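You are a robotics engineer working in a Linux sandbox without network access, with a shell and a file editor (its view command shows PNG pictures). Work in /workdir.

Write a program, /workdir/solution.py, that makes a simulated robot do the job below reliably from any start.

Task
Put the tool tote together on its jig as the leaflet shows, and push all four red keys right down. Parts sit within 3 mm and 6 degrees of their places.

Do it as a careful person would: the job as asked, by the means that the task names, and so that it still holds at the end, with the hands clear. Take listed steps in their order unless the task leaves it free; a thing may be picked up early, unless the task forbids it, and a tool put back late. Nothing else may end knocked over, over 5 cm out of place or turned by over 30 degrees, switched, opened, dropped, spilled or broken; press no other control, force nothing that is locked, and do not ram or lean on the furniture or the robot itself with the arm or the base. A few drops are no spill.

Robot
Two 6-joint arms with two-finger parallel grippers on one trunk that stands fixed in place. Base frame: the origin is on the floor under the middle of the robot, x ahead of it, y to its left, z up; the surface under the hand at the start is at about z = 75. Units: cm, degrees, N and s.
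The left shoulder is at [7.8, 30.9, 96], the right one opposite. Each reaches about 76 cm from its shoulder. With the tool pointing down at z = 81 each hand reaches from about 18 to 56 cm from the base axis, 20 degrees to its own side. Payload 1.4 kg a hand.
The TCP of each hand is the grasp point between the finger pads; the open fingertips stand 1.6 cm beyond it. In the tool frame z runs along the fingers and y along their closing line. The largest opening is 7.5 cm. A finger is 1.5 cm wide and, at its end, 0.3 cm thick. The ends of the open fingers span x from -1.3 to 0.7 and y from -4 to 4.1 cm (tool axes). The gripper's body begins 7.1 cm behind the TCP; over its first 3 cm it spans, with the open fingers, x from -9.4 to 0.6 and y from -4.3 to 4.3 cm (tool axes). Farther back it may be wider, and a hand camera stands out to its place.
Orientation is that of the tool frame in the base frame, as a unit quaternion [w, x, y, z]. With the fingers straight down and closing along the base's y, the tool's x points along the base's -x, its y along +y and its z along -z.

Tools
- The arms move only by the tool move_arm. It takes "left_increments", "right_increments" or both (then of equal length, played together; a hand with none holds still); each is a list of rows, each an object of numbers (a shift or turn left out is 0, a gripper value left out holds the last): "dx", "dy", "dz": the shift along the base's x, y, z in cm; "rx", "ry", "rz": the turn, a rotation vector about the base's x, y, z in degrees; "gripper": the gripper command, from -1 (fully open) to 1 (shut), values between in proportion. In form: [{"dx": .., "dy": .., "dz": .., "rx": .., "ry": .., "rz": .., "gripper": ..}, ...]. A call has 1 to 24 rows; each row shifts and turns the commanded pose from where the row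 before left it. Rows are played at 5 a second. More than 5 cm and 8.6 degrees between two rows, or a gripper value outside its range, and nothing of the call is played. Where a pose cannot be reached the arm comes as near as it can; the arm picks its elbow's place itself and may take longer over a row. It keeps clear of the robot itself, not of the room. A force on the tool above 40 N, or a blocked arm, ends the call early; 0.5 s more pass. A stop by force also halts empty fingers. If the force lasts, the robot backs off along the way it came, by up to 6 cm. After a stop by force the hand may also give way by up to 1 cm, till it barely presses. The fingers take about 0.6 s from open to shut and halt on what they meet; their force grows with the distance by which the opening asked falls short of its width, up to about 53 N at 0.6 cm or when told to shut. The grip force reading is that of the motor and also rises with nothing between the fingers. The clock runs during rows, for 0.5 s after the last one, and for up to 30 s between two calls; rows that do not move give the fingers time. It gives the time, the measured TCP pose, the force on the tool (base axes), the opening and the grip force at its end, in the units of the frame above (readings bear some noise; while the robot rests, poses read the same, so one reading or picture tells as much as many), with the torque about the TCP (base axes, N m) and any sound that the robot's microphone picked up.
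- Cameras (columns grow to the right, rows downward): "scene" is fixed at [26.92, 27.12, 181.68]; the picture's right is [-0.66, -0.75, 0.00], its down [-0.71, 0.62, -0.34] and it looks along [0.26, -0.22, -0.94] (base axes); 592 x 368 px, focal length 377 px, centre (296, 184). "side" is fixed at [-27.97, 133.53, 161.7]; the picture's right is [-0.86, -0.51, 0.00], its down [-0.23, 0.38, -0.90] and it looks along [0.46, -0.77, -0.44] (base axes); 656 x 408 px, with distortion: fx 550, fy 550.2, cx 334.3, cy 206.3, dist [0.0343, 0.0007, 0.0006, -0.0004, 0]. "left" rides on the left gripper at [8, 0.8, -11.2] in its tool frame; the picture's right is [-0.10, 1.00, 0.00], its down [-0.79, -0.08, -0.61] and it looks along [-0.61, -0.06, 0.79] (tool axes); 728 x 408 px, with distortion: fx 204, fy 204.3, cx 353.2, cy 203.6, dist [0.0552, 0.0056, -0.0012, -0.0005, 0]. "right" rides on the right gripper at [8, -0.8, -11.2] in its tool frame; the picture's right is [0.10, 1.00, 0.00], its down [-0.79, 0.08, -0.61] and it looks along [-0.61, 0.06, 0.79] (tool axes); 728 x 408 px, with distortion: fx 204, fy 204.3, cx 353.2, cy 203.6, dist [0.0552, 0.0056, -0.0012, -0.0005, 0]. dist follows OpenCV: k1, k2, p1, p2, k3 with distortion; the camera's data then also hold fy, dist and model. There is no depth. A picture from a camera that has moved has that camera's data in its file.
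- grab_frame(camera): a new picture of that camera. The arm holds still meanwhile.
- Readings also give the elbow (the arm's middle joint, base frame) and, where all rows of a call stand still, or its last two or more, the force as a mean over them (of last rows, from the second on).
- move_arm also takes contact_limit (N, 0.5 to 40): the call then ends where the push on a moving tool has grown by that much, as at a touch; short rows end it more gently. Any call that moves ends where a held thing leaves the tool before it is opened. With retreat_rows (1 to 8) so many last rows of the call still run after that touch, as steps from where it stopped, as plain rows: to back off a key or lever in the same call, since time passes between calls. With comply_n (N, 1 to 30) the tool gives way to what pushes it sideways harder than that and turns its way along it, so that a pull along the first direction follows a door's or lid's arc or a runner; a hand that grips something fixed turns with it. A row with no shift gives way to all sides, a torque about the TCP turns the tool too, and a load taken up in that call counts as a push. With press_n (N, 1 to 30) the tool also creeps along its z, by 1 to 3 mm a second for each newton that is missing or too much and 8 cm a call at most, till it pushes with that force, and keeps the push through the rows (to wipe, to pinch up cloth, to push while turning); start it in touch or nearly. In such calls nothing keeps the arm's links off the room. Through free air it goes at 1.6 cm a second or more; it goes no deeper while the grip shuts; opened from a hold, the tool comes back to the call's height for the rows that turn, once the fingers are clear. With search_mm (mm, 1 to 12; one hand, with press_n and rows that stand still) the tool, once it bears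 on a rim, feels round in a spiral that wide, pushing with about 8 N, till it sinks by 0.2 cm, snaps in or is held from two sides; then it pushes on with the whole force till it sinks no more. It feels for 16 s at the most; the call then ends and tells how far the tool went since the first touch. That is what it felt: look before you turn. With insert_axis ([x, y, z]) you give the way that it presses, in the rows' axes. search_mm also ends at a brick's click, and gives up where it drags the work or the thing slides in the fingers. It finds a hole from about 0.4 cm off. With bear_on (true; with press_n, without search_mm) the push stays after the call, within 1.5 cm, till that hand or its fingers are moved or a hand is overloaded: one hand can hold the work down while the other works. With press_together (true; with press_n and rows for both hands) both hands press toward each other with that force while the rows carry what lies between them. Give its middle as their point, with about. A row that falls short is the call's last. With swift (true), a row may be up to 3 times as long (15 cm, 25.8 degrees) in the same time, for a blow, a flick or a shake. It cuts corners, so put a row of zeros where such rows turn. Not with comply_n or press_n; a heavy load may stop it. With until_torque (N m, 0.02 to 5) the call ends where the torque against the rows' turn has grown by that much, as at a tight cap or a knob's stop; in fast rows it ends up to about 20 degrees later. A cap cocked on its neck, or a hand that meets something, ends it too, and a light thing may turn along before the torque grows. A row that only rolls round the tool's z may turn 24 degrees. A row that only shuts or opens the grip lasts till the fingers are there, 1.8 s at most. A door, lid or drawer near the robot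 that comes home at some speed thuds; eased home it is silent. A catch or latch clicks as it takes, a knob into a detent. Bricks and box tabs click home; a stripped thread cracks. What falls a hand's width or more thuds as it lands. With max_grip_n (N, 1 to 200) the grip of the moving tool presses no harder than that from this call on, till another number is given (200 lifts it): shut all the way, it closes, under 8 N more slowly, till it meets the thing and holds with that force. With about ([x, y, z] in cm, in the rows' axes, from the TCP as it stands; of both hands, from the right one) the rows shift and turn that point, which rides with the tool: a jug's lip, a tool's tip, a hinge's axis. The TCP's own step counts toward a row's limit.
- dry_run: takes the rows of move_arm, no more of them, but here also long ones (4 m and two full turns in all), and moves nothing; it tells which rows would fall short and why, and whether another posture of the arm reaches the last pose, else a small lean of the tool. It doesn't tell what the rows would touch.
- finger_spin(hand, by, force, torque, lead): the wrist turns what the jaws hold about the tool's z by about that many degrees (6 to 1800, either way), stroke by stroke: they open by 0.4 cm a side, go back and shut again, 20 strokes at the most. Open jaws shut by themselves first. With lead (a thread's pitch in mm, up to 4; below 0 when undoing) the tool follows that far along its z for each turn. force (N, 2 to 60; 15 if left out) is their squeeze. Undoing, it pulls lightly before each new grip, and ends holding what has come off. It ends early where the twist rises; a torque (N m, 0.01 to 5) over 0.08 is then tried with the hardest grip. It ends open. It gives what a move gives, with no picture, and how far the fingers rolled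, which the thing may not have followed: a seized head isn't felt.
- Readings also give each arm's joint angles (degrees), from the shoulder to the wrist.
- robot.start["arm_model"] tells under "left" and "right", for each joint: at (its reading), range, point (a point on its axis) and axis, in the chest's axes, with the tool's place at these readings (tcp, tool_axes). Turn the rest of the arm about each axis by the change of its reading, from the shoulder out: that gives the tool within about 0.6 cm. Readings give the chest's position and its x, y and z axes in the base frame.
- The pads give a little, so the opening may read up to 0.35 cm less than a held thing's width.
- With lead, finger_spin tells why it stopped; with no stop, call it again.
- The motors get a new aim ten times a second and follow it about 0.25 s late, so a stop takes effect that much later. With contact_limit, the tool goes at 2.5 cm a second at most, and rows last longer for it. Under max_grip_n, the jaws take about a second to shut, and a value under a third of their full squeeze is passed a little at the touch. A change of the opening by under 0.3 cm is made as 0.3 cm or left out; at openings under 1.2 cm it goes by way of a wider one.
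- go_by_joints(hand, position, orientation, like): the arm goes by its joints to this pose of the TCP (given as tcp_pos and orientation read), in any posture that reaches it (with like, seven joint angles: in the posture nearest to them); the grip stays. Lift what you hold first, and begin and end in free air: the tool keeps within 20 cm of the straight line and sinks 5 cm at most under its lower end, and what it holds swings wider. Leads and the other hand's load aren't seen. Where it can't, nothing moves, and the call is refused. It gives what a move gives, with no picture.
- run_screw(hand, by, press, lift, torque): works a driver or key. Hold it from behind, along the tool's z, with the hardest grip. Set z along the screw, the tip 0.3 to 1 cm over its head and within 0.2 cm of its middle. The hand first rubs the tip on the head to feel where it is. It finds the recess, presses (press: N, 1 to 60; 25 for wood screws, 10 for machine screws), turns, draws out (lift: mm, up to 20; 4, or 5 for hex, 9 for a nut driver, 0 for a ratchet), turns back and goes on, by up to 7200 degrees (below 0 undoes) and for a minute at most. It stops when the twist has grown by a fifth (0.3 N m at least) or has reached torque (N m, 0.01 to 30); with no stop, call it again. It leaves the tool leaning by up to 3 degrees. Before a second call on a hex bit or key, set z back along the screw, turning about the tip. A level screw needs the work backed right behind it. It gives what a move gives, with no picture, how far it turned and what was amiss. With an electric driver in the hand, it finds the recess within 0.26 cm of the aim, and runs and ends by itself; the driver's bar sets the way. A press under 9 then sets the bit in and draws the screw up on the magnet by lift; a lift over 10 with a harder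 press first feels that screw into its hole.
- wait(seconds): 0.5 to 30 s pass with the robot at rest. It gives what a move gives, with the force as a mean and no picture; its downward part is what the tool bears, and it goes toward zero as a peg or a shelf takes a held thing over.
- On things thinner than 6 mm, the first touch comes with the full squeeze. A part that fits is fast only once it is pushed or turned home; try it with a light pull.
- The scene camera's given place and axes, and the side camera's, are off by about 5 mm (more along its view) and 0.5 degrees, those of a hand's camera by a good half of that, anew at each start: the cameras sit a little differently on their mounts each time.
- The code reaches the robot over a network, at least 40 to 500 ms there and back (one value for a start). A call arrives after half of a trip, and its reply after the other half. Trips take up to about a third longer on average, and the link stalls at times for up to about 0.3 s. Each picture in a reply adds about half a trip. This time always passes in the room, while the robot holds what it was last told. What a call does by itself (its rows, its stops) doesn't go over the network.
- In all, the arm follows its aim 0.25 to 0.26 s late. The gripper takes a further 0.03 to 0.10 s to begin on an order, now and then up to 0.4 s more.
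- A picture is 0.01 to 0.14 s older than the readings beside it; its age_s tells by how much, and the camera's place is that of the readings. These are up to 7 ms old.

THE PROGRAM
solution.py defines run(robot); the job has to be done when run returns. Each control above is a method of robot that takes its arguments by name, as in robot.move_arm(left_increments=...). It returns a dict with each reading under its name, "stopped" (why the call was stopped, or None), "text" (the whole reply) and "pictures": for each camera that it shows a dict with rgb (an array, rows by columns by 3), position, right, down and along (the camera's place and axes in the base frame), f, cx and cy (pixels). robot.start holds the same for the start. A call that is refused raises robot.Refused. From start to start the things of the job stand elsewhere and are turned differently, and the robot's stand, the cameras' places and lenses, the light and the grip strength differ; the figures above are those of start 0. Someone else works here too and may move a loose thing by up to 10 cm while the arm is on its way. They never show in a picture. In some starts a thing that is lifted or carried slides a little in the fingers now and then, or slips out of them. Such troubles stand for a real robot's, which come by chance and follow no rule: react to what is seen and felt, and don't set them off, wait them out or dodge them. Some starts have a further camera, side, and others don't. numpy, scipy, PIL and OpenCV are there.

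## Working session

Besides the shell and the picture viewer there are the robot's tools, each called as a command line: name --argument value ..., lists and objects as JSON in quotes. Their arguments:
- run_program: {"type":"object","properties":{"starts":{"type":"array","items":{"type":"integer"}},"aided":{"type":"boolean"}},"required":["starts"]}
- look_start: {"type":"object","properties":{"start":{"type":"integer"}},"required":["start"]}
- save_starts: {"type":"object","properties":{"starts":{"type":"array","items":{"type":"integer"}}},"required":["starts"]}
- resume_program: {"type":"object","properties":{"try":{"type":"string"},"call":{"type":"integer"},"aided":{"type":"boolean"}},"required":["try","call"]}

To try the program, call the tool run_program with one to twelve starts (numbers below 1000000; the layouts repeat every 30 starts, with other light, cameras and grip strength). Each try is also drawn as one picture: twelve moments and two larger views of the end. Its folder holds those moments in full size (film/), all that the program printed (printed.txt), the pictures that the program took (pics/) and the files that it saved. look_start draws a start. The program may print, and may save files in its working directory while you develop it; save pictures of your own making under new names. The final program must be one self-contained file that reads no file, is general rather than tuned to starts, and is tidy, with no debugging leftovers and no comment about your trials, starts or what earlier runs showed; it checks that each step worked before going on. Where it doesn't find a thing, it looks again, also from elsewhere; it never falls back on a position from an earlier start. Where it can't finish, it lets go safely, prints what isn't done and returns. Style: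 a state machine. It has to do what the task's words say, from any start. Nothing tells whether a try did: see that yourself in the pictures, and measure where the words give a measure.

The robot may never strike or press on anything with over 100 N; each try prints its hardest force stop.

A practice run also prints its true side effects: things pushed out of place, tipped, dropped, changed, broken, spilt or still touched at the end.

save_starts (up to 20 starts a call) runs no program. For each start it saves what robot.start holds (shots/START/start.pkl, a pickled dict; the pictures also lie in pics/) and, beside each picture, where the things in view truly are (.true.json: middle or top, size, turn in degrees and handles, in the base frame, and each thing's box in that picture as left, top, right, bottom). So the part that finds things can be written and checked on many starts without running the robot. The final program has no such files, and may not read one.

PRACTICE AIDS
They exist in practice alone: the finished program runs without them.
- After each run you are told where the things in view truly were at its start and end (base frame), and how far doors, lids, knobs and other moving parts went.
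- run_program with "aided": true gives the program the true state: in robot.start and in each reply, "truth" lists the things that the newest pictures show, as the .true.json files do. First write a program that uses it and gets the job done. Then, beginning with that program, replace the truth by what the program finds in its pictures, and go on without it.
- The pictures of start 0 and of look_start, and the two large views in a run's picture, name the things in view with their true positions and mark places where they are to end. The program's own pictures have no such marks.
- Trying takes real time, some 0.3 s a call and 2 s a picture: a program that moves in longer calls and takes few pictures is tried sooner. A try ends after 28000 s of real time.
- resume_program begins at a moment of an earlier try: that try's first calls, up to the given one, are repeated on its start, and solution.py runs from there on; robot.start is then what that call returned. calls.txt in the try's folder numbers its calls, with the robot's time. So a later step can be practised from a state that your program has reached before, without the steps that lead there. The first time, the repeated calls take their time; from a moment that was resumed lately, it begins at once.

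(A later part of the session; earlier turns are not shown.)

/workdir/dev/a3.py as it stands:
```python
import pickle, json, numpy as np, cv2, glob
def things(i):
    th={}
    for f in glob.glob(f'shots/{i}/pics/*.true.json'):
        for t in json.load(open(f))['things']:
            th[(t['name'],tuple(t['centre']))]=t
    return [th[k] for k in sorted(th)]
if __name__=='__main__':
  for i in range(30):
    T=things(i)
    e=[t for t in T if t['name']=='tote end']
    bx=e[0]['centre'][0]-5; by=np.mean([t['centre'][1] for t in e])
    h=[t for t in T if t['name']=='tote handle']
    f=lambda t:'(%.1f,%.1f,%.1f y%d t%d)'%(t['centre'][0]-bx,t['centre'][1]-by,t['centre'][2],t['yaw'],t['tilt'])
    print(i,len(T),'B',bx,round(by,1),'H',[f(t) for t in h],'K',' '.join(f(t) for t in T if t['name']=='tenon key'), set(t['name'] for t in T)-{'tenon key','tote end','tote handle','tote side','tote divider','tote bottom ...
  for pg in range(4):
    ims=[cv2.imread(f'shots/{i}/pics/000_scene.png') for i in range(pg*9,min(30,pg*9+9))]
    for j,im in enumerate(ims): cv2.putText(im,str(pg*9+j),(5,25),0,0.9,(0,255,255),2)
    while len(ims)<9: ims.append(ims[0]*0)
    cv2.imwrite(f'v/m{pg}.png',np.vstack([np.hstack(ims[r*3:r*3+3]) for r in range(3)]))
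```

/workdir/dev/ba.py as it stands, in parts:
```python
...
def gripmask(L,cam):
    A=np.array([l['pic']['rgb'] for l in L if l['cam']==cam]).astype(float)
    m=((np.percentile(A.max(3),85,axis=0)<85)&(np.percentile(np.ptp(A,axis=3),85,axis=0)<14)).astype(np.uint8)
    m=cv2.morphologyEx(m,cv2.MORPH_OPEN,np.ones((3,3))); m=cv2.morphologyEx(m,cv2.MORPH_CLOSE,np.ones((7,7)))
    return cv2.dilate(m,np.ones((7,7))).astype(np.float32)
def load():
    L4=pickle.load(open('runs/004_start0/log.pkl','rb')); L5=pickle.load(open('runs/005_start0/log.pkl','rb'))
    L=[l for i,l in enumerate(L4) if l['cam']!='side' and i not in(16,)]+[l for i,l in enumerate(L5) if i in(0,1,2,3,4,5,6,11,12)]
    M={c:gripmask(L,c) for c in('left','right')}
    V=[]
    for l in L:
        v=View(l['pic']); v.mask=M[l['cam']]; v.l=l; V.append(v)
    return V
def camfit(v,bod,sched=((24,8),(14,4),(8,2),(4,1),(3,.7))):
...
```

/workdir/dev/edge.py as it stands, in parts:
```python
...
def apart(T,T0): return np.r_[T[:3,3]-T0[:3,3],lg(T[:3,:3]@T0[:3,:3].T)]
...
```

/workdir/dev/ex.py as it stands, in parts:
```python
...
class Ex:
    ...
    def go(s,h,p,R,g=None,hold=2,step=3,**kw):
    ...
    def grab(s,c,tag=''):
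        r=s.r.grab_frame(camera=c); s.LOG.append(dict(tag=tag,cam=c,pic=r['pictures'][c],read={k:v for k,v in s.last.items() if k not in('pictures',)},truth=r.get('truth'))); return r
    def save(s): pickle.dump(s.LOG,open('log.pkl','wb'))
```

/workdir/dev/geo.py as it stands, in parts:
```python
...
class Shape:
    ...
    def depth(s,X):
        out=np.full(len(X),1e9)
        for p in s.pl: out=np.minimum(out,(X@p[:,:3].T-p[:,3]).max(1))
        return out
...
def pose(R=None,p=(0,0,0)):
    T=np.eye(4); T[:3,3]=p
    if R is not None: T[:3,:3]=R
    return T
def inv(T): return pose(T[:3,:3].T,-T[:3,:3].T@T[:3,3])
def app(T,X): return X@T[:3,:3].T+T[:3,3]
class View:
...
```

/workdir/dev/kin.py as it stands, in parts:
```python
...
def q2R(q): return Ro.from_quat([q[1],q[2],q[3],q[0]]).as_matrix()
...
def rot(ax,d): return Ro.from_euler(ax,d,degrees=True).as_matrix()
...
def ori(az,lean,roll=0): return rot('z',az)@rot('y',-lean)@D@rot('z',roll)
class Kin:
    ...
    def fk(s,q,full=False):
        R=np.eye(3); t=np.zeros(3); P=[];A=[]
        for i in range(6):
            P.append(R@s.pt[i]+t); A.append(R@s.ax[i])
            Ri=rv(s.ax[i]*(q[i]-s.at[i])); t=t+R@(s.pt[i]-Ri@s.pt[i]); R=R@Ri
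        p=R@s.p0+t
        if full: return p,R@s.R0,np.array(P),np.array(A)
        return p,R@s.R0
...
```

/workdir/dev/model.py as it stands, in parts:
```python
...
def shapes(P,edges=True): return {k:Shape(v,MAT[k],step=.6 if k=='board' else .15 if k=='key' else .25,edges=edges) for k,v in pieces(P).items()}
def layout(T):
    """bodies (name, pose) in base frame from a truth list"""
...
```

```bash
cd /workdir; cat > dev/arm.py <<'E'
from geo import *
class Chain:
    def __init__(s,start,h):
        k=Kin(start,h); s.k=k; s.rng=k.rng; s.at=k.at
        # wrist point: where roll axis meets the yaw axis
        t=np.linalg.lstsq(np.c_[k.ax[4],-k.ax[5]],k.pt[5]-k.pt[4],rcond=None)[0]
        W=k.pt[5]+t[1]*k.ax[5]; s.W=(W-k.p0)@k.R0
        s.base=k.pt[0][:2]; s.r0=np.linalg.norm(k.pt[1][:2]-s.base); s.z0=k.pt[1][2]
        s.l1=np.linalg.norm(k.pt[2]-k.pt[1]); s.l2=np.linalg.norm(k.pt[3]-k.pt[2]); s.l3=np.linalg.norm(W-k.pt[3])
        s.sg=np.ones(6); s.off=np.zeros(6); a0=s.angles(pose(k.R0,k.p0)[None])[0][0]
        for i in range(6):
            q=k.at.copy(); q[i]+=.01; p,R=k.fk(q); s.sg[i]=np.sign(s.angles(pose(R,p)[None])[0][0][i]-a0[i])
        s.off=k.at-s.sg*a0
    def angles(s,T):
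        R=T[:,:3,:3]; W=T[:,:3,3]+R@s.W; z=R[:,:,2]; x=R[:,:,0]
        d=W[:,:2]-s.base; r=np.linalg.norm(d,axis=1); e=np.c_[d/r[:,None],0*r]; n=np.c_[-e[:,1],e[:,0],0*r]
        pitch=np.arctan2((z*e).sum(1),-z[:,2]); yaw=np.arcsin(np.clip((z*n).sum(1),-1,1))
        a=r-s.l3*np.sin(pitch)-s.r0; b=W[:,2]+s.l3*np.cos(pitch)-s.z0; D_=np.hypot(a,b)
        c=(D_**2-s.l1**2-s.l2**2)/(2*s.l1*s.l2); bend=np.arccos(np.clip(c,-1,1))
        up=np.arctan2(a,b)-np.arctan2(s.l2*np.sin(bend),s.l1+s.l2*np.cos(bend))
        m=e*np.cos(pitch)[:,None]; m[:,2]=np.sin(pitch)
        roll=np.arctan2((np.cross(-m,x)*z).sum(1),-(m*x).sum(1))
        return np.c_[np.arctan2(d[:,1],d[:,0]),up,bend,np.pi-pitch-up-bend,yaw,roll],s.l1+s.l2-D_
    def ik(s,T):
        """joint angles and margin (1 = comfortable edge)"""
        a,spare=s.angles(T); q=s.off+s.sg*a
        lim=np.degrees(np.minimum(q-s.rng[:,0],s.rng[:,1]-q))
        return q,spare,lim
def hand_points(w):
    """points on the hand in the tool frame at opening w"""
    P=[]
    for z,x0,x1,t in [(1.6,-.4,.7,.3),(1.1,-.75,.7,.4),(.6,-1.1,.7,.55),(0,-1.5,.75,.7),(-.8,-2.1,.8,.9),(-1.6,-2.8,.8,1.1),(-2.4,-3.5,.85,1.35),(-3.2,-4.2,.9,1.65),(-4,-5.1,.9,2),(-4.6,-6,.9,2.3),(-5.1,-7.2,.9,2.5),(-5.5,-9.4,.9,2.5),(-6.2,-9.4,.8,2.5),(-7,-9.4,.6,2.5)]:
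        for x in np.linspace(x0,x1,int((x1-x0)/.9)+2):
            for y in (w/2,w/2+t): P+=[(x,y,z),(x,-y,z)]
    for z in(-6.2,-7.6,-9):
        for x in np.linspace(-9.4,.6,9):
            for y in np.linspace(-4.3,4.3,8):
                if z==-6.2 or abs(y)>4.2 or x<-9.3 or x>.5: P.append((x,y,z))
    for z in np.arange(-10,-20,-1.5):
        for a in np.arange(0,6.28,.52): P.append((-4.4+2.9*np.cos(a),2.9*np.sin(a),z))
    for t in np.linspace(0,1,7): P.append((-1.5+10*t,0,-13+.8*t))
    R=rot('y',-37.6)
    for d in itertools.product((-1.4,0,1.4),(-2.1,0,2.1),(-2.8,-1.4,0)): P.append(np.array([8,0,-11.2])+R@np.array(d))
    return np.array(P)
def clearance(X,bodies):
    c=np.full(len(X),9.)
    for sh,T in bodies:
        L=app(inv(T),X); k=(np.maximum(sh.lo-L,L-sh.hi).max(1)<3)
        if k.any(): c[k]=np.minimum(c[k],sh.depth(L[k]))
    return c
E
cat > dev/a7.py <<'E'
import sys; sys.path.insert(0,'dev')
from model import *; from arm import *
st=pickle.load(open('shots/0/start.pkl','rb')); C={h:Chain(st,h) for h in('left','right')}
c=C['left']; print(c.W,c.l1,c.l2,c.l3,c.sg,np.degrees(c.off))
for h in C:
  for q in ([7.9, 13.7, 81.1, 60.4, 93.1, 7.2],[-21,26,121,33,30,-91]):
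    p,R=C[h].k.fk(np.radians(q)); print(np.degrees(C[h].ik(pose(R,p)[None])[0]).round(1))
P,_,_=pickle.load(open('dev/ba.pkl','rb')); S=shapes(P)
BS=[(51.5,-12),(51.5,-7),(51.5,-2),(51.5,3),(46.5,-2)]
tote=[(S['board'],pose()),(S['jig'],pose()),(S['bottom'],pose()),(S['end'],pose(None,(0,10.7,0))),(S['end'],pose(rot('z',180),(0,-10.7,0)))]+[(S['key'],pose(None,(0,y,4.0))) for y in(12.1,-12.1)]
def reach(h,Ts,B):
    J=pose(None,(*B,76.1)); q,sp,lim=C[h].ik(J@np.array(Ts)); return sp.min(),lim.min(),lim.min(0).argmin()
if __name__=='__main__':
  for x in (5,-5):
   for B in BS:
    res=[]
    for h in C:
     for az in (90,-90):
      for lean in range(-70,75,10):
       for yg in (-8,-6,-4,-2,0,2,4,6,8):
        R=ori(az,lean)
        sp,lim,j=reach(h,[pose(R,(x,yg,zb+4.2)) for zb in (12.3,7)],B)
        if sp<0.3 or lim<3: continue
        low=None
        for zb in np.arange(12,3.7,-1):
            if clearance(app(pose(R,(x,yg,zb+4.2)),hand_points(2)),tote).min()<.4: break
            low=zb
        if low and low<=8: res.append((h[0],az,lean,yg,int(low),round(float(sp),1),int(lim)))
    res.sort(key=lambda r:(abs(r[3])*.5+r[4]-min(r[5],2)))
    print(x,B,len(res),[r for r in res if r[0]=='r'][:7],[r for r in res if r[0]=='l'][:2])
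E
time python3 dev/a7.py
```

```text
[ -4.41211452   0.02004237 -16.63447245] 26.40340318974052 25.223469230064286 7.406204518457239 [-1.  1.  1.  1.  1. -1.] [ 6.81520885e-03  3.11903283e-03  1.37554368e+01 -1.37432852e+01
  9.00270538e+01  2.79578864e-02]
[[ 7.9 13.7 81.1 60.4 93.1  7.2]]
[[-21.   26.  121.   33.1  30.  -91. ]]
[[ 7.9 13.7 81.1 60.4 93.1  7.2]]
[[-21.   26.  121.   33.1  30.1 -91.1]]
5 (51.5, -12) 14 [('r', 90, 60, 0, 4, 1.6, 18), ('r', 90, 70, 0, 5, 2.6, 18), ('r', 90, 50, 0, 4, 0.6, 10), ('r', 90, 50, -2, 4, 0.5, 7), ('r', -90, -40, 4, 5, 1.5, 16), ('r', -90, -40, 6, 4, 1.4, 13), ('r', -90, -30, 4, 4, 0.4, 6)] [('l', -90, 70, 0, 5, 0.7, 30)]
5 (51.5, -7) 14 [('r', 90, 60, 0, 4, 2.0, 29), ('r', 90, 70, 0, 5, 3.7, 20), ('r', 90, 50, 0, 4, 0.4, 15), ('r', 90, 50, -2, 4, 0.6, 14), ('r', -90, -40, 4, 5, 1.1, 9), ('r', 90, 60, -2, 7, 1.9, 25), ('r', -90, -40, 6, 4, 0.8, 6)] [('l', -90, 70, 0, 5, 2.4, 29), ('l', -90, 60, 2, 7, 0.3, 24)]
5 (51.5, -2) 7 [('r', 90, 60, 0, 4, 1.7, 32), ('r', 90, 70, 0, 5, 4.0, 23), ('r', 90, 60, -2, 7, 1.9, 31), ('r', 90, 50, -4, 7, 0.3, 15)] [('l', -90, 60, 0, 4, 1.0, 34), ('l', -90, 70, 0, 5, 3.5, 25)]
5 (51.5, 3) 9 [('r', 90, 70, 0, 5, 3.4, 26), ('r', 90, 60, 0, 4, 0.9, 32), ('r', 90, 60, -2, 7, 1.3, 33)] [('l', -90, 60, 0, 4, 1.8, 31), ('l', -90, 70, 0, 5, 4.0, 22)]
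5 (46.5, -2) 29 [('r', 90, 40, 0, 4, 2.2, 25), ('r', 90, 50, 0, 4, 4.3, 38), ('r', 90, 60, 0, 4, 6.5, 33), ('r', 90, 40, -2, 4, 2.8, 25), ('r', 90, 50, -2, 4, 4.7, 36), ('r', 90, 70, 0, 5, 8.9, 24), ('r', 90, 30, -2, 4, 0.8, 12)] [('l', -90, 50, 0, 4, 3.3, 39), ('l', -90, 60, 0, 4, 5.7, 35)]
-5 (51.5, -12) 89 [('r', 90, 0, 0, 4, 2.8, 6), ('r', 90, 10, 0, 4, 4.3, 13), ('r', 90, 20, 0, 4, 5.8, 20), ('r', 90, 30, 0, 4, 7.3, 26), ('r', 90, 40, 0, 4, 8.7, 31), ('r', 90, 50, 0, 4, 10.0, 36), ('r', 90, 60, 0, 4, 11.2, 29)] [('l', -90, 50, 0, 4, 3.4, 49), ('l', -90, 60, 0, 4, 6.4, 43)]
-5 (51.5, -7) 69 [('r', 90, 10, 0, 4, 2.3, 9), ('r', 90, 20, 0, 4, 4.1, 18), ('r', 90, 30, 0, 4, 6.0, 27), ('r', 90, 40, 0, 4, 7.9, 35), ('r', 90, 50, 0, 4, 9.7, 41), ('r', 90, 60, 0, 4, 11.6, 31), ('r', -90, 0, 0, 4, 4.3, 3)] [('l', -90, 40, 0, 4, 2.9, 35), ('l', -90, 50, 0, 4, 5.8, 48)]
-5 (51.5, -2) 59 [('r', 90, 20, 0, 4, 2.1, 14), ('r', 90, 30, 0, 4, 4.3, 26), ('r', 90, 40, 0, 4, 6.6, 37), ('r', 90, 50, 0, 4, 8.9, 43), ('r', 90, 60, 0, 4, 11.2, 34), ('r', 90, 20, -2, 4, 2.9, 16), ('r', 90, 30, -2, 4, 5.0, 27)] [('l', -90, 30, 0, 4, 2.6, 23), ('l', -90, 40, 0, 4, 5.1, 37)]
-5 (51.5, 3) 60 [('r', 90, 30, 0, 4, 2.1, 22), ('r', 90, 40, 0, 4, 4.7, 37), ('r', 90, 50, 0, 4, 7.4, 46), ('r', 90, 60, 0, 4, 10.1, 37), ('r', 90, 30, -2, 4, 3.1, 24), ('r', 90, 40, -2, 4, 5.5, 37), ('r', 90, 50, -2, 4, 8.0, 45)] [('l', -90, 20, 0, 4, 2.5, 15), ('l', -90, 30, 0, 4, 4.6, 26)]
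-5 (46.5, -2) 76 [('r', 90, 10, 0, 4, 3.5, 13), ('r', 90, 20, 0, 4, 5.9, 25), ('r', 90, 30, 0, 4, 8.3, 35), ('r', 90, 40, 0, 4, 10.8, 45), ('r', 90, 50, 0, 4, 13.3, 44), ('r', 90, 60, 0, 4, 15.8, 35), ('r', 90, 0, -2, 4, 2.4, 4)] [('l', -90, 20, 0, 4, 3.7, 21), ('l', -90, 30, 0, 4, 6.4, 34)]
real	0m8.353s
user	0m9.330s
sys	0m0.217s
```

```bash
cd /workdir
cat > solution.py <<'E'
import sys; sys.path.insert(0,'/workdir/dev')
from ex import *
from arm import *
def run(robot):
    e=Ex(robot); C=Chain(robot.start,'left'); out=[]
    T0=pose(ori(-40,35),(47,8,90)); q0=C.ik(T0[None])[0][0]
    def goq(q,hold=1):
        p,R=C.k.fk(q); r=e.go('left',p,R,hold=hold)
        qq=C.ik(pose(q2R(r['left_orientation']),r['left_tcp_pos'])[None])[0][0]
        out.append((q,qq,r['left_joint angles'],r['left_force'],r['t'])); return r
    e.go('left',[40,25,100],ori(-20,30)); goq(q0); e.grab('left')
    for d in [.2,.4,.6,.9,1.2,1.5,1.3,1.1,.9,.7,.5,.3,0,-.3,-.6,-1,-.5,0,.5]:
        goq(q0+np.radians(d)*np.array([1,1,1,1,1,1])*np.array([1,-1,1,1,1,1])); e.grab('left')
    pickle.dump(out,open('q.pkl','wb'))
    # stiffness: press closed fingers on the board
    for az,lean,p in [(-30,14,(38,-2)),(-90,50,(38,0))]:
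        e.go('left',[*p,90],ori(az,lean),g=1); e.go('left',[*p,79],ori(az,lean))
        e.V=True
        for z in (78,77.5,77,76.5,76,75,74,73,72):
            r=e.go('left',[*p,z],ori(az,lean),hold=1)
            if r['stopped']: print([l for l in r['text'].split('\n') if not l.startswith(('left_','right_','chest'))]); break
        e.grab('left'); e.V=False
        e.go('left',[*p,90],ori(az,lean))
    e.save()
E
```

```text
(no output)
```

run_program --starts '[0,8,24]'

```text
start 0: the program ran to its end; ended at 59 s after 67 calls; force stops 0; side effects: none; picture: runs/008_start0/film.png
truly, at the start (base frame, cm): tote end middle [56.5, -29.2, 83.4], turned -90.0 degrees; tote handle middle [50.5, 38.5, 76.9], turned -172.0 degrees; tote end middle [56.5, 15.2, 83.4], turned 90.0 degrees; tenon key middle [46.9, 28.2, 76.8], turned -107.0 degrees; tote side middle [51.5, -37.0, 78.6], turned 0.0 degrees; tenon key middle [45.8, 20.2, 76.8], turned 57.0 degrees; tote side middle [51.5, -43.0, 78.6], turned 180.0 degrees; tenon key middle [47.5, 14.7, 76.8], turned -30.0 degrees; tote divider middle [56.5, 22.0, 78.5], turned 0.0 degrees; tenon key middle [39.6, 7.3, 76.8], turned 135.0 degrees; tote divider middle [56.5, 27.5, 78.5], turned 0.0 degrees; tote bottom middle [51.5, -7.0, 78.7], turned -90.0 degrees; tool tote jig board middle [49.0, -7.0, 77.2], turned -90.0 degrees
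truly, at the end (base frame, cm): tote end middle [56.5, -29.2, 83.4], turned -90.0 degrees; tote handle middle [50.5, 38.5, 76.9], turned -172.0 degrees; tote end middle [56.5, 15.2, 83.4], turned 90.0 degrees; tenon key middle [46.9, 28.2, 76.8], turned -107.0 degrees; tote side middle [51.5, -37.0, 78.6], turned 0.0 degrees; tenon key middle [45.8, 20.2, 76.8], turned 57.0 degrees; tote side middle [51.5, -43.0, 78.6], turned 180.0 degrees; tenon key middle [47.5, 14.7, 76.8], turned -30.0 degrees; tote divider middle [56.5, 22.0, 78.5], turned 0.0 degrees; tenon key middle [39.6, 7.3, 76.8], turned 135.0 degrees; tote divider middle [56.5, 27.5, 78.5], turned 0.0 degrees; tote bottom middle [51.5, -7.0, 78.7], turned -90.0 degrees; tool tote jig board middle [49.0, -7.0, 77.2], turned -90.0 degrees
left cmd [38. -2. 78.] err [ 0.02 -0.12  0.27] [-0.2  0.   0.1] None [-2.5, 1.9, 1.5] 0.0 31.8
left cmd [38.  -2.  77.5] err [ 0.06 -0.13  0.6 ] [-0.2 -0.1  0.2] None [-1.8, 0.0, 2.9] 0.0 32.8
left cmd [38. -2. 77.] err [ 0.06 -0.13  1.07] [-0.2 -0.1  0.2] None [-2.4, -0.2, 4.7] 0.0 33.8
left cmd [38.  -2.  76.5] err [ 0.07 -0.15  1.52] [-0.2 -0.1  0.2] None [-0.9, 1.4, 6.0] 0.0 34.8
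left cmd [38. -2. 76.] err [ 0.04 -0.18  1.99] [-0.2 -0.1  0.1] None [-1.1, 1.0, 8.1] 0.0 35.8
left cmd [38. -2. 75.] err [ 0.04 -0.18  2.93] [-0.2 -0.1  0.1] None [-2.5, 2.4, 13.3] 0.0 36.8
left cmd [38. -2. 74.] err [ 0.06 -0.16  3.86] [-0.2 -0.1  0.1] None [-4.0, 3.2, 15.5] 0.0 37.8
left cmd [38. -2. 73.] err [ 0.03 -0.19  4.79] [-0.2 -0.1  0.1] None [-6.2, 5.9, 20.5] 0.0 38.8
left cmd [38. -2. 72.] err [ 0.04 -0.17  5.72] [-0.1 -0.  -0. ] None [-7.5, 7.8, 25.2] 0.0 39.8
left cmd [38.  0. 78.] err [ 0.22 -0.23  0.31] [-0.1 -0.5  0.2] None [-1.0, -0.7, 1.7] 0.0 48.0
left cmd [38.   0.  77.5] err [ 0.47 -0.46  0.78] [-0.7 -1.1 -0. ] None [-1.6, 0.2, 3.7] 0.0 49.0
left cmd [38.  0. 77.] err [ 0.46 -0.63  1.24] [-1.5 -0.7 -0. ] None [-2.0, 1.1, 5.4] 0.0 50.0
left cmd [38.   0.  76.5] err [ 0.47 -0.79  1.72] [-2.1 -0.6  0.1] None [-2.4, 0.5, 6.7] 0.0 51.0
left cmd [38.  0. 76.] err [ 0.49 -0.99  2.17] [-2.7 -0.5  0.1] None [-3.7, 1.8, 8.6] 0.0 52.0
left cmd [38.  0. 75.] err [ 0.53 -1.48  3.07] [-4.2  0.2  0.2] None [-4.7, 2.7, 11.6] 0.0 53.0
left cmd [38.  0. 74.] err [ 0.53 -1.91  3.99] [-5.7  0.9  0.1] None [-7.1, 3.0, 16.0] 0.0 54.0
left cmd [38.  0. 73.] err [ 0.52 -2.41  4.9 ] [-7.   1.9  0.1] None [-7.6, 3.4, 19.3] 0.0 55.0
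left cmd [38.  0. 72.] err [ 0.58 -2.47  5.84] [-7.3  2.5  0.3] None [-9.7, 5.4, 26.0] 0.0 56.1

start 8: the program ran to its end; ended at 57 s after 67 calls; force stops 0; side effects: none; picture: runs/008_start8/film.png
truly, at the start (base frame, cm): tote end middle [56.5, -29.2, 83.4], turned -90.0 degrees; tote handle middle [45.1, 37.2, 76.9], turned -176.0 degrees; tote end middle [56.5, 15.2, 83.4], turned 90.0 degrees; tenon key middle [45.7, 24.7, 76.8], turned 108.0 degrees; tote side middle [51.5, -37.0, 78.6], turned 0.0 degrees; tenon key middle [54.8, 18.8, 76.8], turned -29.0 degrees; tote side middle [51.5, -43.0, 78.6], turned 180.0 degrees; tenon key middle [47.6, 15.7, 76.8], turned 15.0 degrees; tote divider middle [56.5, 22.0, 78.5], turned 0.0 degrees; tenon key middle [36.5, 9.5, 76.8], turned -88.0 degrees; tote divider middle [56.5, 27.5, 78.5], turned 0.0 degrees; tote bottom middle [51.5, -7.0, 78.7], turned -90.0 degrees; tool tote jig board middle [49.0, -7.0, 77.2], turned -90.0 degrees
truly, at the end (base frame, cm): tote end middle [56.5, -29.2, 83.4], turned -90.0 degrees; tote handle middle [45.1, 37.2, 76.9], turned -176.0 degrees; tote end middle [56.5, 15.2, 83.4], turned 90.0 degrees; tenon key middle [45.7, 24.7, 76.8], turned 108.0 degrees; tote side middle [51.5, -37.0, 78.6], turned 0.0 degrees; tenon key middle [54.8, 18.8, 76.8], turned -29.0 degrees; tote side middle [51.5, -43.0, 78.6], turned 180.0 degrees; tenon key middle [47.6, 15.7, 76.8], turned 15.0 degrees; tote divider middle [56.5, 22.0, 78.5], turned 0.0 degrees; tenon key middle [36.5, 9.5, 76.8], turned -88.0 degrees; tote divider middle [56.5, 27.5, 78.5], turned 0.0 degrees; tote bottom middle [51.5, -7.0, 78.7], turned -90.0 degrees; tool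 tote jig board middle [49.0, -7.0, 77.2], turned -90.0 degrees
left cmd [38. -2. 78.] err [ 0.05 -0.14  0.3 ] [-0.5 -0.  -0.1] None [-0.6, 0.2, 0.9] 0.0 30.9
left cmd [38.  -2.  77.5] err [ 0.08 -0.17  0.58] [-0.4 -0.   0.1] None [-0.3, -1.2, 2.8] 0.0 31.9
left cmd [38. -2. 77.] err [ 0.06 -0.2   1.06] [-0.4 -0.  -0.1] None [0.0, -0.7, 4.6] 0.0 32.9
left cmd [38.  -2.  76.5] err [ 0.07 -0.19  1.53] [-0.4 -0.  -0.1] None [0.6, -1.1, 7.8] 0.0 33.9
left cmd [38. -2. 76.] err [ 0.03 -0.22  2.  ] [-0.4 -0.  -0.1] None [-1.2, 0.8, 8.8] 0.0 34.9
left cmd [38. -2. 75.] err [ 0.02 -0.24  2.91] [-0.4 -0.  -0.1] None [-1.6, 2.5, 13.1] 0.0 35.8
left cmd [38. -2. 74.] err [ 0.03 -0.22  3.86] [-0.4 -0.  -0.1] None [-1.6, 3.9, 17.8] 0.0 36.9
left cmd [38. -2. 73.] err [ 0.04 -0.21  4.81] [-0.4 -0.  -0.1] None [-4.0, 4.6, 21.0] 0.0 37.9
left cmd [38. -2. 72.] err [ 0.06 -0.21  5.73] [-0.5 -0.  -0.3] None [-6.6, 6.2, 24.2] 0.0 38.8
left cmd [38.  0. 78.] err [ 0.1  -0.13  0.22] [0.3 0.1 0.2] None [-0.1, -0.3, 1.2] 0.0 46.9
left cmd [38.   0.  77.5] err [ 0.17 -0.24  0.48] [-0.  -0.2  0.4] None [-0.4, 0.8, 3.2] 0.0 47.9
left cmd [38.  0. 77.] err [ 0.16 -0.36  0.9 ] [-0.8  0.1  0.2] None [-2.1, 1.0, 3.9] 0.0 48.9
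left cmd [38.   0.  76.5] err [ 0.19 -0.61  1.37] [-1.6  0.4  0.3] None [-2.6, 0.5, 6.1] 0.0 49.9
left cmd [38.  0. 76.] err [ 0.13 -0.84  1.84] [-2.5  0.7  0.1] None [-3.6, 2.2, 9.3] 0.0 50.8
left cmd [38.  0. 75.] err [ 0.22 -1.3   2.73] [-3.8  1.3  0.4] None [-5.7, 2.6, 12.0] 0.0 51.8
left cmd [38.  0. 74.] err [ 0.17 -1.73  3.64] [-5.3  2.   0.1] None [-6.5, 2.3, 14.8] 0.0 52.8
left cmd [38.  0. 73.] err [ 0.32 -1.96  4.57] [-5.7  2.5  0.6] None [-11.1, 5.6, 23.4] 0.0 53.8
left cmd [38.  0. 72.] err [ 0.62 -2.07  5.51] [-5.9  3.4  1.7] None [-9.1, 5.9, 27.9] 0.0 54.8

start 24: the program ran to its end; ended at 83 s after 67 calls; force stops 0; side effects: none; picture: runs/008_start24/film.png
truly, at the start (base frame, cm): tote end middle [56.5, -29.2, 83.4], turned -90.0 degrees; tote handle middle [43.6, 37.4, 76.9], turned -175.0 degrees; tote end middle [56.5, 15.2, 83.4], turned 90.0 degrees; tenon key middle [38.3, 27.4, 76.8], turned -110.0 degrees; tote side middle [51.5, -37.0, 78.6], turned 0.0 degrees; tenon key middle [45.4, 20.7, 76.8], turned 1.0 degrees; tote side middle [51.5, -43.0, 78.6], turned -180.0 degrees; tenon key middle [46.0, 16.5, 76.8], turned -90.0 degrees; tote divider middle [56.5, 22.0, 78.5], turned 0.0 degrees; tenon key middle [41.5, 8.0, 76.8], turned -31.0 degrees; tote divider middle [56.5, 27.5, 78.5], turned 0.0 degrees; tote bottom middle [51.5, -7.0, 78.7], turned -90.0 degrees; tool tote jig board middle [49.0, -7.0, 77.2], turned -90.0 degrees
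truly, at the end (base frame, cm): tote end middle [56.5, -29.2, 83.4], turned -90.0 degrees; tote handle middle [43.6, 37.4, 76.9], turned -175.0 degrees; tote end middle [56.5, 15.2, 83.4], turned 90.0 degrees; tenon key middle [38.3, 27.4, 76.8], turned -111.0 degrees; tote side middle [51.5, -37.0, 78.6], turned 0.0 degrees; tenon key middle [45.5, 20.7, 76.8], turned 1.0 degrees; tote side middle [51.5, -43.0, 78.6], turned 180.0 degrees; tenon key middle [46.0, 16.5, 76.8], turned -90.0 degrees; tote divider middle [56.5, 22.0, 78.5], turned 0.0 degrees; tenon key middle [41.5, 8.0, 76.8], turned -31.0 degrees; tote divider middle [56.5, 27.5, 78.5], turned 0.0 degrees; tote bottom middle [51.5, -7.0, 78.7], turned -90.0 degrees; tool tote jig board middle [49.0, -7.0, 77.2], turned -90.0 degrees
left cmd [38. -2. 78.] err [-0.04 -0.09  0.27] [-0.3  0.  -0.2] None [0.2, 1.1, 0.7] 0.0 48.9
left cmd [38.  -2.  77.5] err [-0.06 -0.13  0.49] [-0.4 -0.1 -0.3] None [-1.6, 1.1, 1.7] 0.0 50.2
left cmd [38. -2. 77.] err [-0.05 -0.13  0.97] [-0.4 -0.1 -0.3] None [-2.0, 0.8, 4.1] 0.0 51.5
left cmd [38.  -2.  76.5] err [-0.06 -0.13  1.44] [-0.3 -0.1 -0.3] None [-1.4, 1.7, 5.9] 0.0 52.9
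left cmd [38. -2. 76.] err [-0.07 -0.14  1.92] [-0.3 -0.1 -0.3] None [-2.2, 1.5, 8.3] 0.0 54.2
left cmd [38. -2. 75.] err [-0.07 -0.14  2.86] [-0.3 -0.1 -0.3] None [-4.0, 2.4, 11.8] 0.0 55.5
left cmd [38. -2. 74.] err [-0.07 -0.13  3.81] [-0.3 -0.1 -0.3] None [-3.4, 4.3, 15.2] 0.0 56.9
left cmd [38. -2. 73.] err [-0.06 -0.16  4.75] [-0.2  0.1 -0.4] None [-5.9, 5.4, 19.9] 0.0 58.1
left cmd [38. -2. 72.] err [-0.06 -0.17  5.7 ] [-0.1  0.2 -0.5] None [-6.7, 6.5, 25.0] 0.0 59.5
left cmd [38.  0. 78.] err [ 0.01 -0.12  0.23] [ 0.1 -0.1  0. ] None [-0.2, -0.1, 0.7] 0.0 69.4
left cmd [38.   0.  77.5] err [ 0.1  -0.11  0.29] [ 0.1 -0.2  0.1] None [0.5, 0.2, 0.5] 0.0 70.7
left cmd [38.  0. 77.] err [ 0.43 -0.36  0.74] [-0.7 -1.2  0. ] None [-0.5, 0.0, 2.4] 0.0 72.1
left cmd [38.   0.  76.5] err [ 0.7  -0.72  1.21] [-1.8 -2.  -0.2] None [-1.1, 1.4, 2.8] 0.0 73.5
left cmd [38.  0. 76.] err [ 0.91 -0.95  1.68] [-2.5 -2.5 -0.5] None [-1.3, 0.5, 3.8] 0.0 74.8
left cmd [38.  0. 75.] err [ 0.92 -1.3   2.59] [-3.9 -2.  -0.6] None [-3.9, 2.0, 9.1] 0.0 76.1
left cmd [38.  0. 74.] err [ 0.99 -1.79  3.49] [-5.2 -1.  -0.1] None [-5.5, 2.9, 11.9] 0.0 77.4
left cmd [38.  0. 73.] err [ 1.07 -1.96  4.42] [-5.7 -0.8  0. ] None [-7.1, 4.2, 18.5] 0.0 78.7
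left cmd [38.  0. 72.] err [ 1.37 -2.08  5.36] [-5.7 -0.   1.3] None [-8.5, 5.6, 26.0] 0.0 80.1
```

```bash
cd /workdir; ls runs; cat > dev/a8.py <<'E'
import sys,glob; sys.path.insert(0,'dev')
from ba import *; from arm import *
P,lay,_=pickle.load(open('dev/ba.pkl','rb')); S=shapes(P); bod=[(S[n],T) for n,T in lay]
np.set_printoptions(linewidth=200,suppress=True,precision=2)
for d in sorted(glob.glob('runs/*/q.pkl'))[:2]:
    o=pickle.load(open(d,'rb')); L=pickle.load(open(d.replace('q.pkl','log.pkl'),'rb')); q0=o[0][0]
    s=int(d.split('start')[1].split('/')[0]); bod=[(S[n],T) for n,T in layout(things(s))]
    M=gripmask(L,'left')*0; e0=None
    for (q,qq,ja,f,t),l in zip(o,L):
        v=View(l['pic']); v.mask=cv2.dilate((cv2.blur(v.rgb.max(2),(3,3))<60).astype(np.float32),np.ones((3,3))); camfit(v,bod); e=apart(v.T,v.read); e[3:]=np.degrees(e[3:])
        if e0 is None: e0=e
        print(np.degrees(q-q0)[0].round(2),'lag',np.degrees(q-qq),'vis',e-e0)
    print()
E
python3 dev/a8.py
```

```text
003_start0
004_start0
005_start0
006_start0
007_start0
008_start0
008_start24
008_start8
0.0 lag [-0.01 -0.03  0.36 -0.64 -0.02 -0.2 ] vis [0. 0. 0. 0. 0. 0.]
0.2 lag [ 0.07 -0.22  0.52 -0.4   0.12 -0.09] vis [ 0.03  0.03 -0.02  0.    0.02  0.02]
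0.4 lag [ 0.07 -0.33 -0.08 -0.05  0.31  0.03] vis [ 0.01 -0.03 -0.02  0.03  0.03 -0.12]
0.6 lag [ 0.1  -0.25 -0.1   0.22  0.31  0.15] vis [ 0.07  0.03 -0.05  0.02  0.05 -0.01]
0.9 lag [-0.06 -0.29  0.14  0.04 -0.11  0.03] vis [ 0.07  0.06 -0.03  0.05  0.02  0.01]
1.2 lag [ 0.13 -0.29  0.05 -0.15  0.1   0.24] vis [ 0.04  0.01 -0.02  0.06 -0.05 -0.02]
1.5 lag [ 0.05 -0.52  0.48 -0.14  0.13 -0.06] vis [ 0.07  0.03  0.01  0.09 -0.03 -0.02]
1.3 lag [-0.13 -0.3   0.23 -0.32 -0.2  -0.31] vis [ 0.05 -0.01  0.01  0.09 -0.04 -0.07]
1.1 lag [-0.21 -0.09  0.01 -0.13 -0.29 -0.52] vis [ 0.01 -0.07  0.    0.08 -0.04 -0.16]
0.9 lag [-0.17  0.08 -0.15 -0.1  -0.07 -0.2 ] vis [-0.02 -0.1  -0.01  0.06 -0.05 -0.21]
0.7 lag [-0.09  0.15 -0.12 -0.2  -0.04 -0.2 ] vis [-0.04 -0.1   0.01  0.05 -0.03 -0.2 ]
0.5 lag [-0.21  0.1  -0.03  0.03 -0.28 -0.41] vis [-0.01 -0.12  0.01  0.04 -0.02 -0.18]
0.3 lag [-0.25  0.18 -0.16 -0.12 -0.4  -0.48] vis [-0.02 -0.15  0.02  0.01 -0.05 -0.2 ]
0.0 lag [-0.24  0.28 -0.32  0.1  -0.28 -0.32] vis [-0.02 -0.13  0.02  0.01 -0.01 -0.21]
-0.3 lag [-0.24  0.01  0.13 -0.28 -0.41 -0.34] vis [-0.03 -0.13  0.01  0.    0.01 -0.18]
-0.6 lag [-0.24  0.06 -0.16  0.13 -0.51 -0.51] vis [-0.01 -0.12  0.   -0.01  0.04 -0.17]
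-1.0 lag [-0.2   0.24 -0.12  0.04 -0.46 -0.08] vis [-0.06 -0.14  0.01 -0.03  0.09 -0.14]
-0.5 lag [-0.04 -0.24  0.01  0.1  -0.26 -0.11] vis [ 0.03  0.01 -0.03 -0.04  0.07  0.01]
0.0 lag [ 0.11 -0.5   0.22 -0.17  0.04  0.19] vis [ 0.02 -0.   -0.02 -0.01  0.04 -0.01]
0.5 lag [ 0.17 -0.16 -0.15  0.43  0.19 -0.03] vis [ 0.09 -0.   -0.07 -0.01 -0.11  0.07]

0.0 lag [ 0.22  0.02  0.17 -0.35  0.19 -0.11] vis [0. 0. 0. 0. 0. 0.]
0.2 lag [ 0.11 -0.09  0.04  0.05 -0.08  0.04] vis [ 0.02  0.06 -0.01 -0.04 -0.04  0.11]
0.4 lag [ 0.16 -0.24  0.11  0.09  0.09  0.19] vis [ 0.    0.07 -0.03 -0.03 -0.04  0.09]
0.6 lag [ 0.13 -0.26 -0.15  0.23  0.06  0.1 ] vis [ 0.02  0.07 -0.03  0.01 -0.05  0.12]
0.9 lag [ 0.11 -0.48  0.25 -0.15 -0.06  0.31] vis [-0.01  0.07 -0.03 -0.02 -0.13  0.11]
1.2 lag [ 0.13 -0.22  0.1   0.17  0.21  0.45] vis [ 0.02  0.1  -0.04 -0.05 -0.16  0.08]
1.5 lag [ 0.16 -0.36  0.56 -0.67  0.17  0.27] vis [ 0.01  0.07 -0.06  0.02 -0.18  0.14]
1.3 lag [ 0.08 -0.19  0.14 -0.25  0.1   0.18] vis [-0.04  0.04 -0.03  0.04 -0.18  0.05]
1.1 lag [ 0.02 -0.06  0.54 -0.73 -0.07  0.02] vis [-0.04 -0.04  0.    0.04 -0.12 -0.03]
0.9 lag [-0.1  -0.28  0.92 -0.98 -0.27 -0.22] vis [-0.06 -0.06 -0.01  0.   -0.13 -0.06]
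0.7 lag [-0.06 -0.    0.47 -0.66 -0.06  0.1 ] vis [-0.05 -0.03 -0.01  0.01 -0.1  -0.07]
0.5 lag [-0.11  0.01  0.52 -0.81 -0.22 -0.08] vis [-0.05 -0.05 -0.02 -0.02 -0.11 -0.1 ]
0.3 lag [-0.01  0.08  0.24 -0.54  0.   -0.24] vis [-0.05 -0.06  0.02 -0.01 -0.06 -0.12]
0.0 lag [-0.04  0.25  0.12 -0.5  -0.26  0.26] vis [-0.03 -0.06 -0.02 -0.02 -0.02 -0.11]
-0.3 lag [-0.04  0.08  0.22 -0.46 -0.16 -0.1 ] vis [-0.03 -0.05  0.01 -0.01 -0.   -0.12]
-0.6 lag [-0.12 -0.15  0.59 -0.82 -0.36 -0.23] vis [-0.04 -0.04  0.   -0.03 -0.   -0.13]
-1.0 lag [-0.13  0.03  0.17 -0.29 -0.29 -0.08] vis [-0.05 -0.05 -0.01 -0.04  0.   -0.15]
-0.5 lag [ 0.12 -0.44  0.37 -0.06  0.12  0.2 ] vis [ 0.01  0.04 -0.01 -0.03  0.03 -0.  ]
0.0 lag [ 0.19 -0.6   0.51 -0.24  0.22  0.36] vis [ 0.01  0.06 -0.03  0.01 -0.01  0.08]
0.5 lag [-0.02 -0.66  0.61 -0.24 -0.1   0.24] vis [ 0.02  0.07 -0.03 -0.01 -0.05  0.09]
```

```bash
cd /workdir; ls; ls dev; wc -l dev/*.py; ls runs
```

```text
dev
pics
runs
shots
solution.py
start0
v
__pycache__
a1.py
a2.py
a3.py
a4.py
a5.py
a6.py
a7.py
a8.py
arm.py
ba.pkl
ba.py
ba2.py
edge.py
ex.py
geo.py
grip.pkl
grip.py
kin.py
model.py
sheet.py
zo.py
zoom.py
   10 dev/a1.py
   11 dev/a2.py
   20 dev/a3.py
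   13 dev/a4.py
    8 dev/a5.py
   25 dev/a6.py
   30 dev/a7.py
   13 dev/a8.py
   50 dev/arm.py
   35 dev/ba.py
   55 dev/ba2.py
   52 dev/edge.py
   21 dev/ex.py
  127 dev/geo.py
   20 dev/grip.py
   51 dev/kin.py
   59 dev/model.py
   13 dev/sheet.py
   13 dev/zo.py
   15 dev/zoom.py
  641 total
003_start0
004_start0
005_start0
006_start0
007_start0
008_start0
008_start24
008_start8
```

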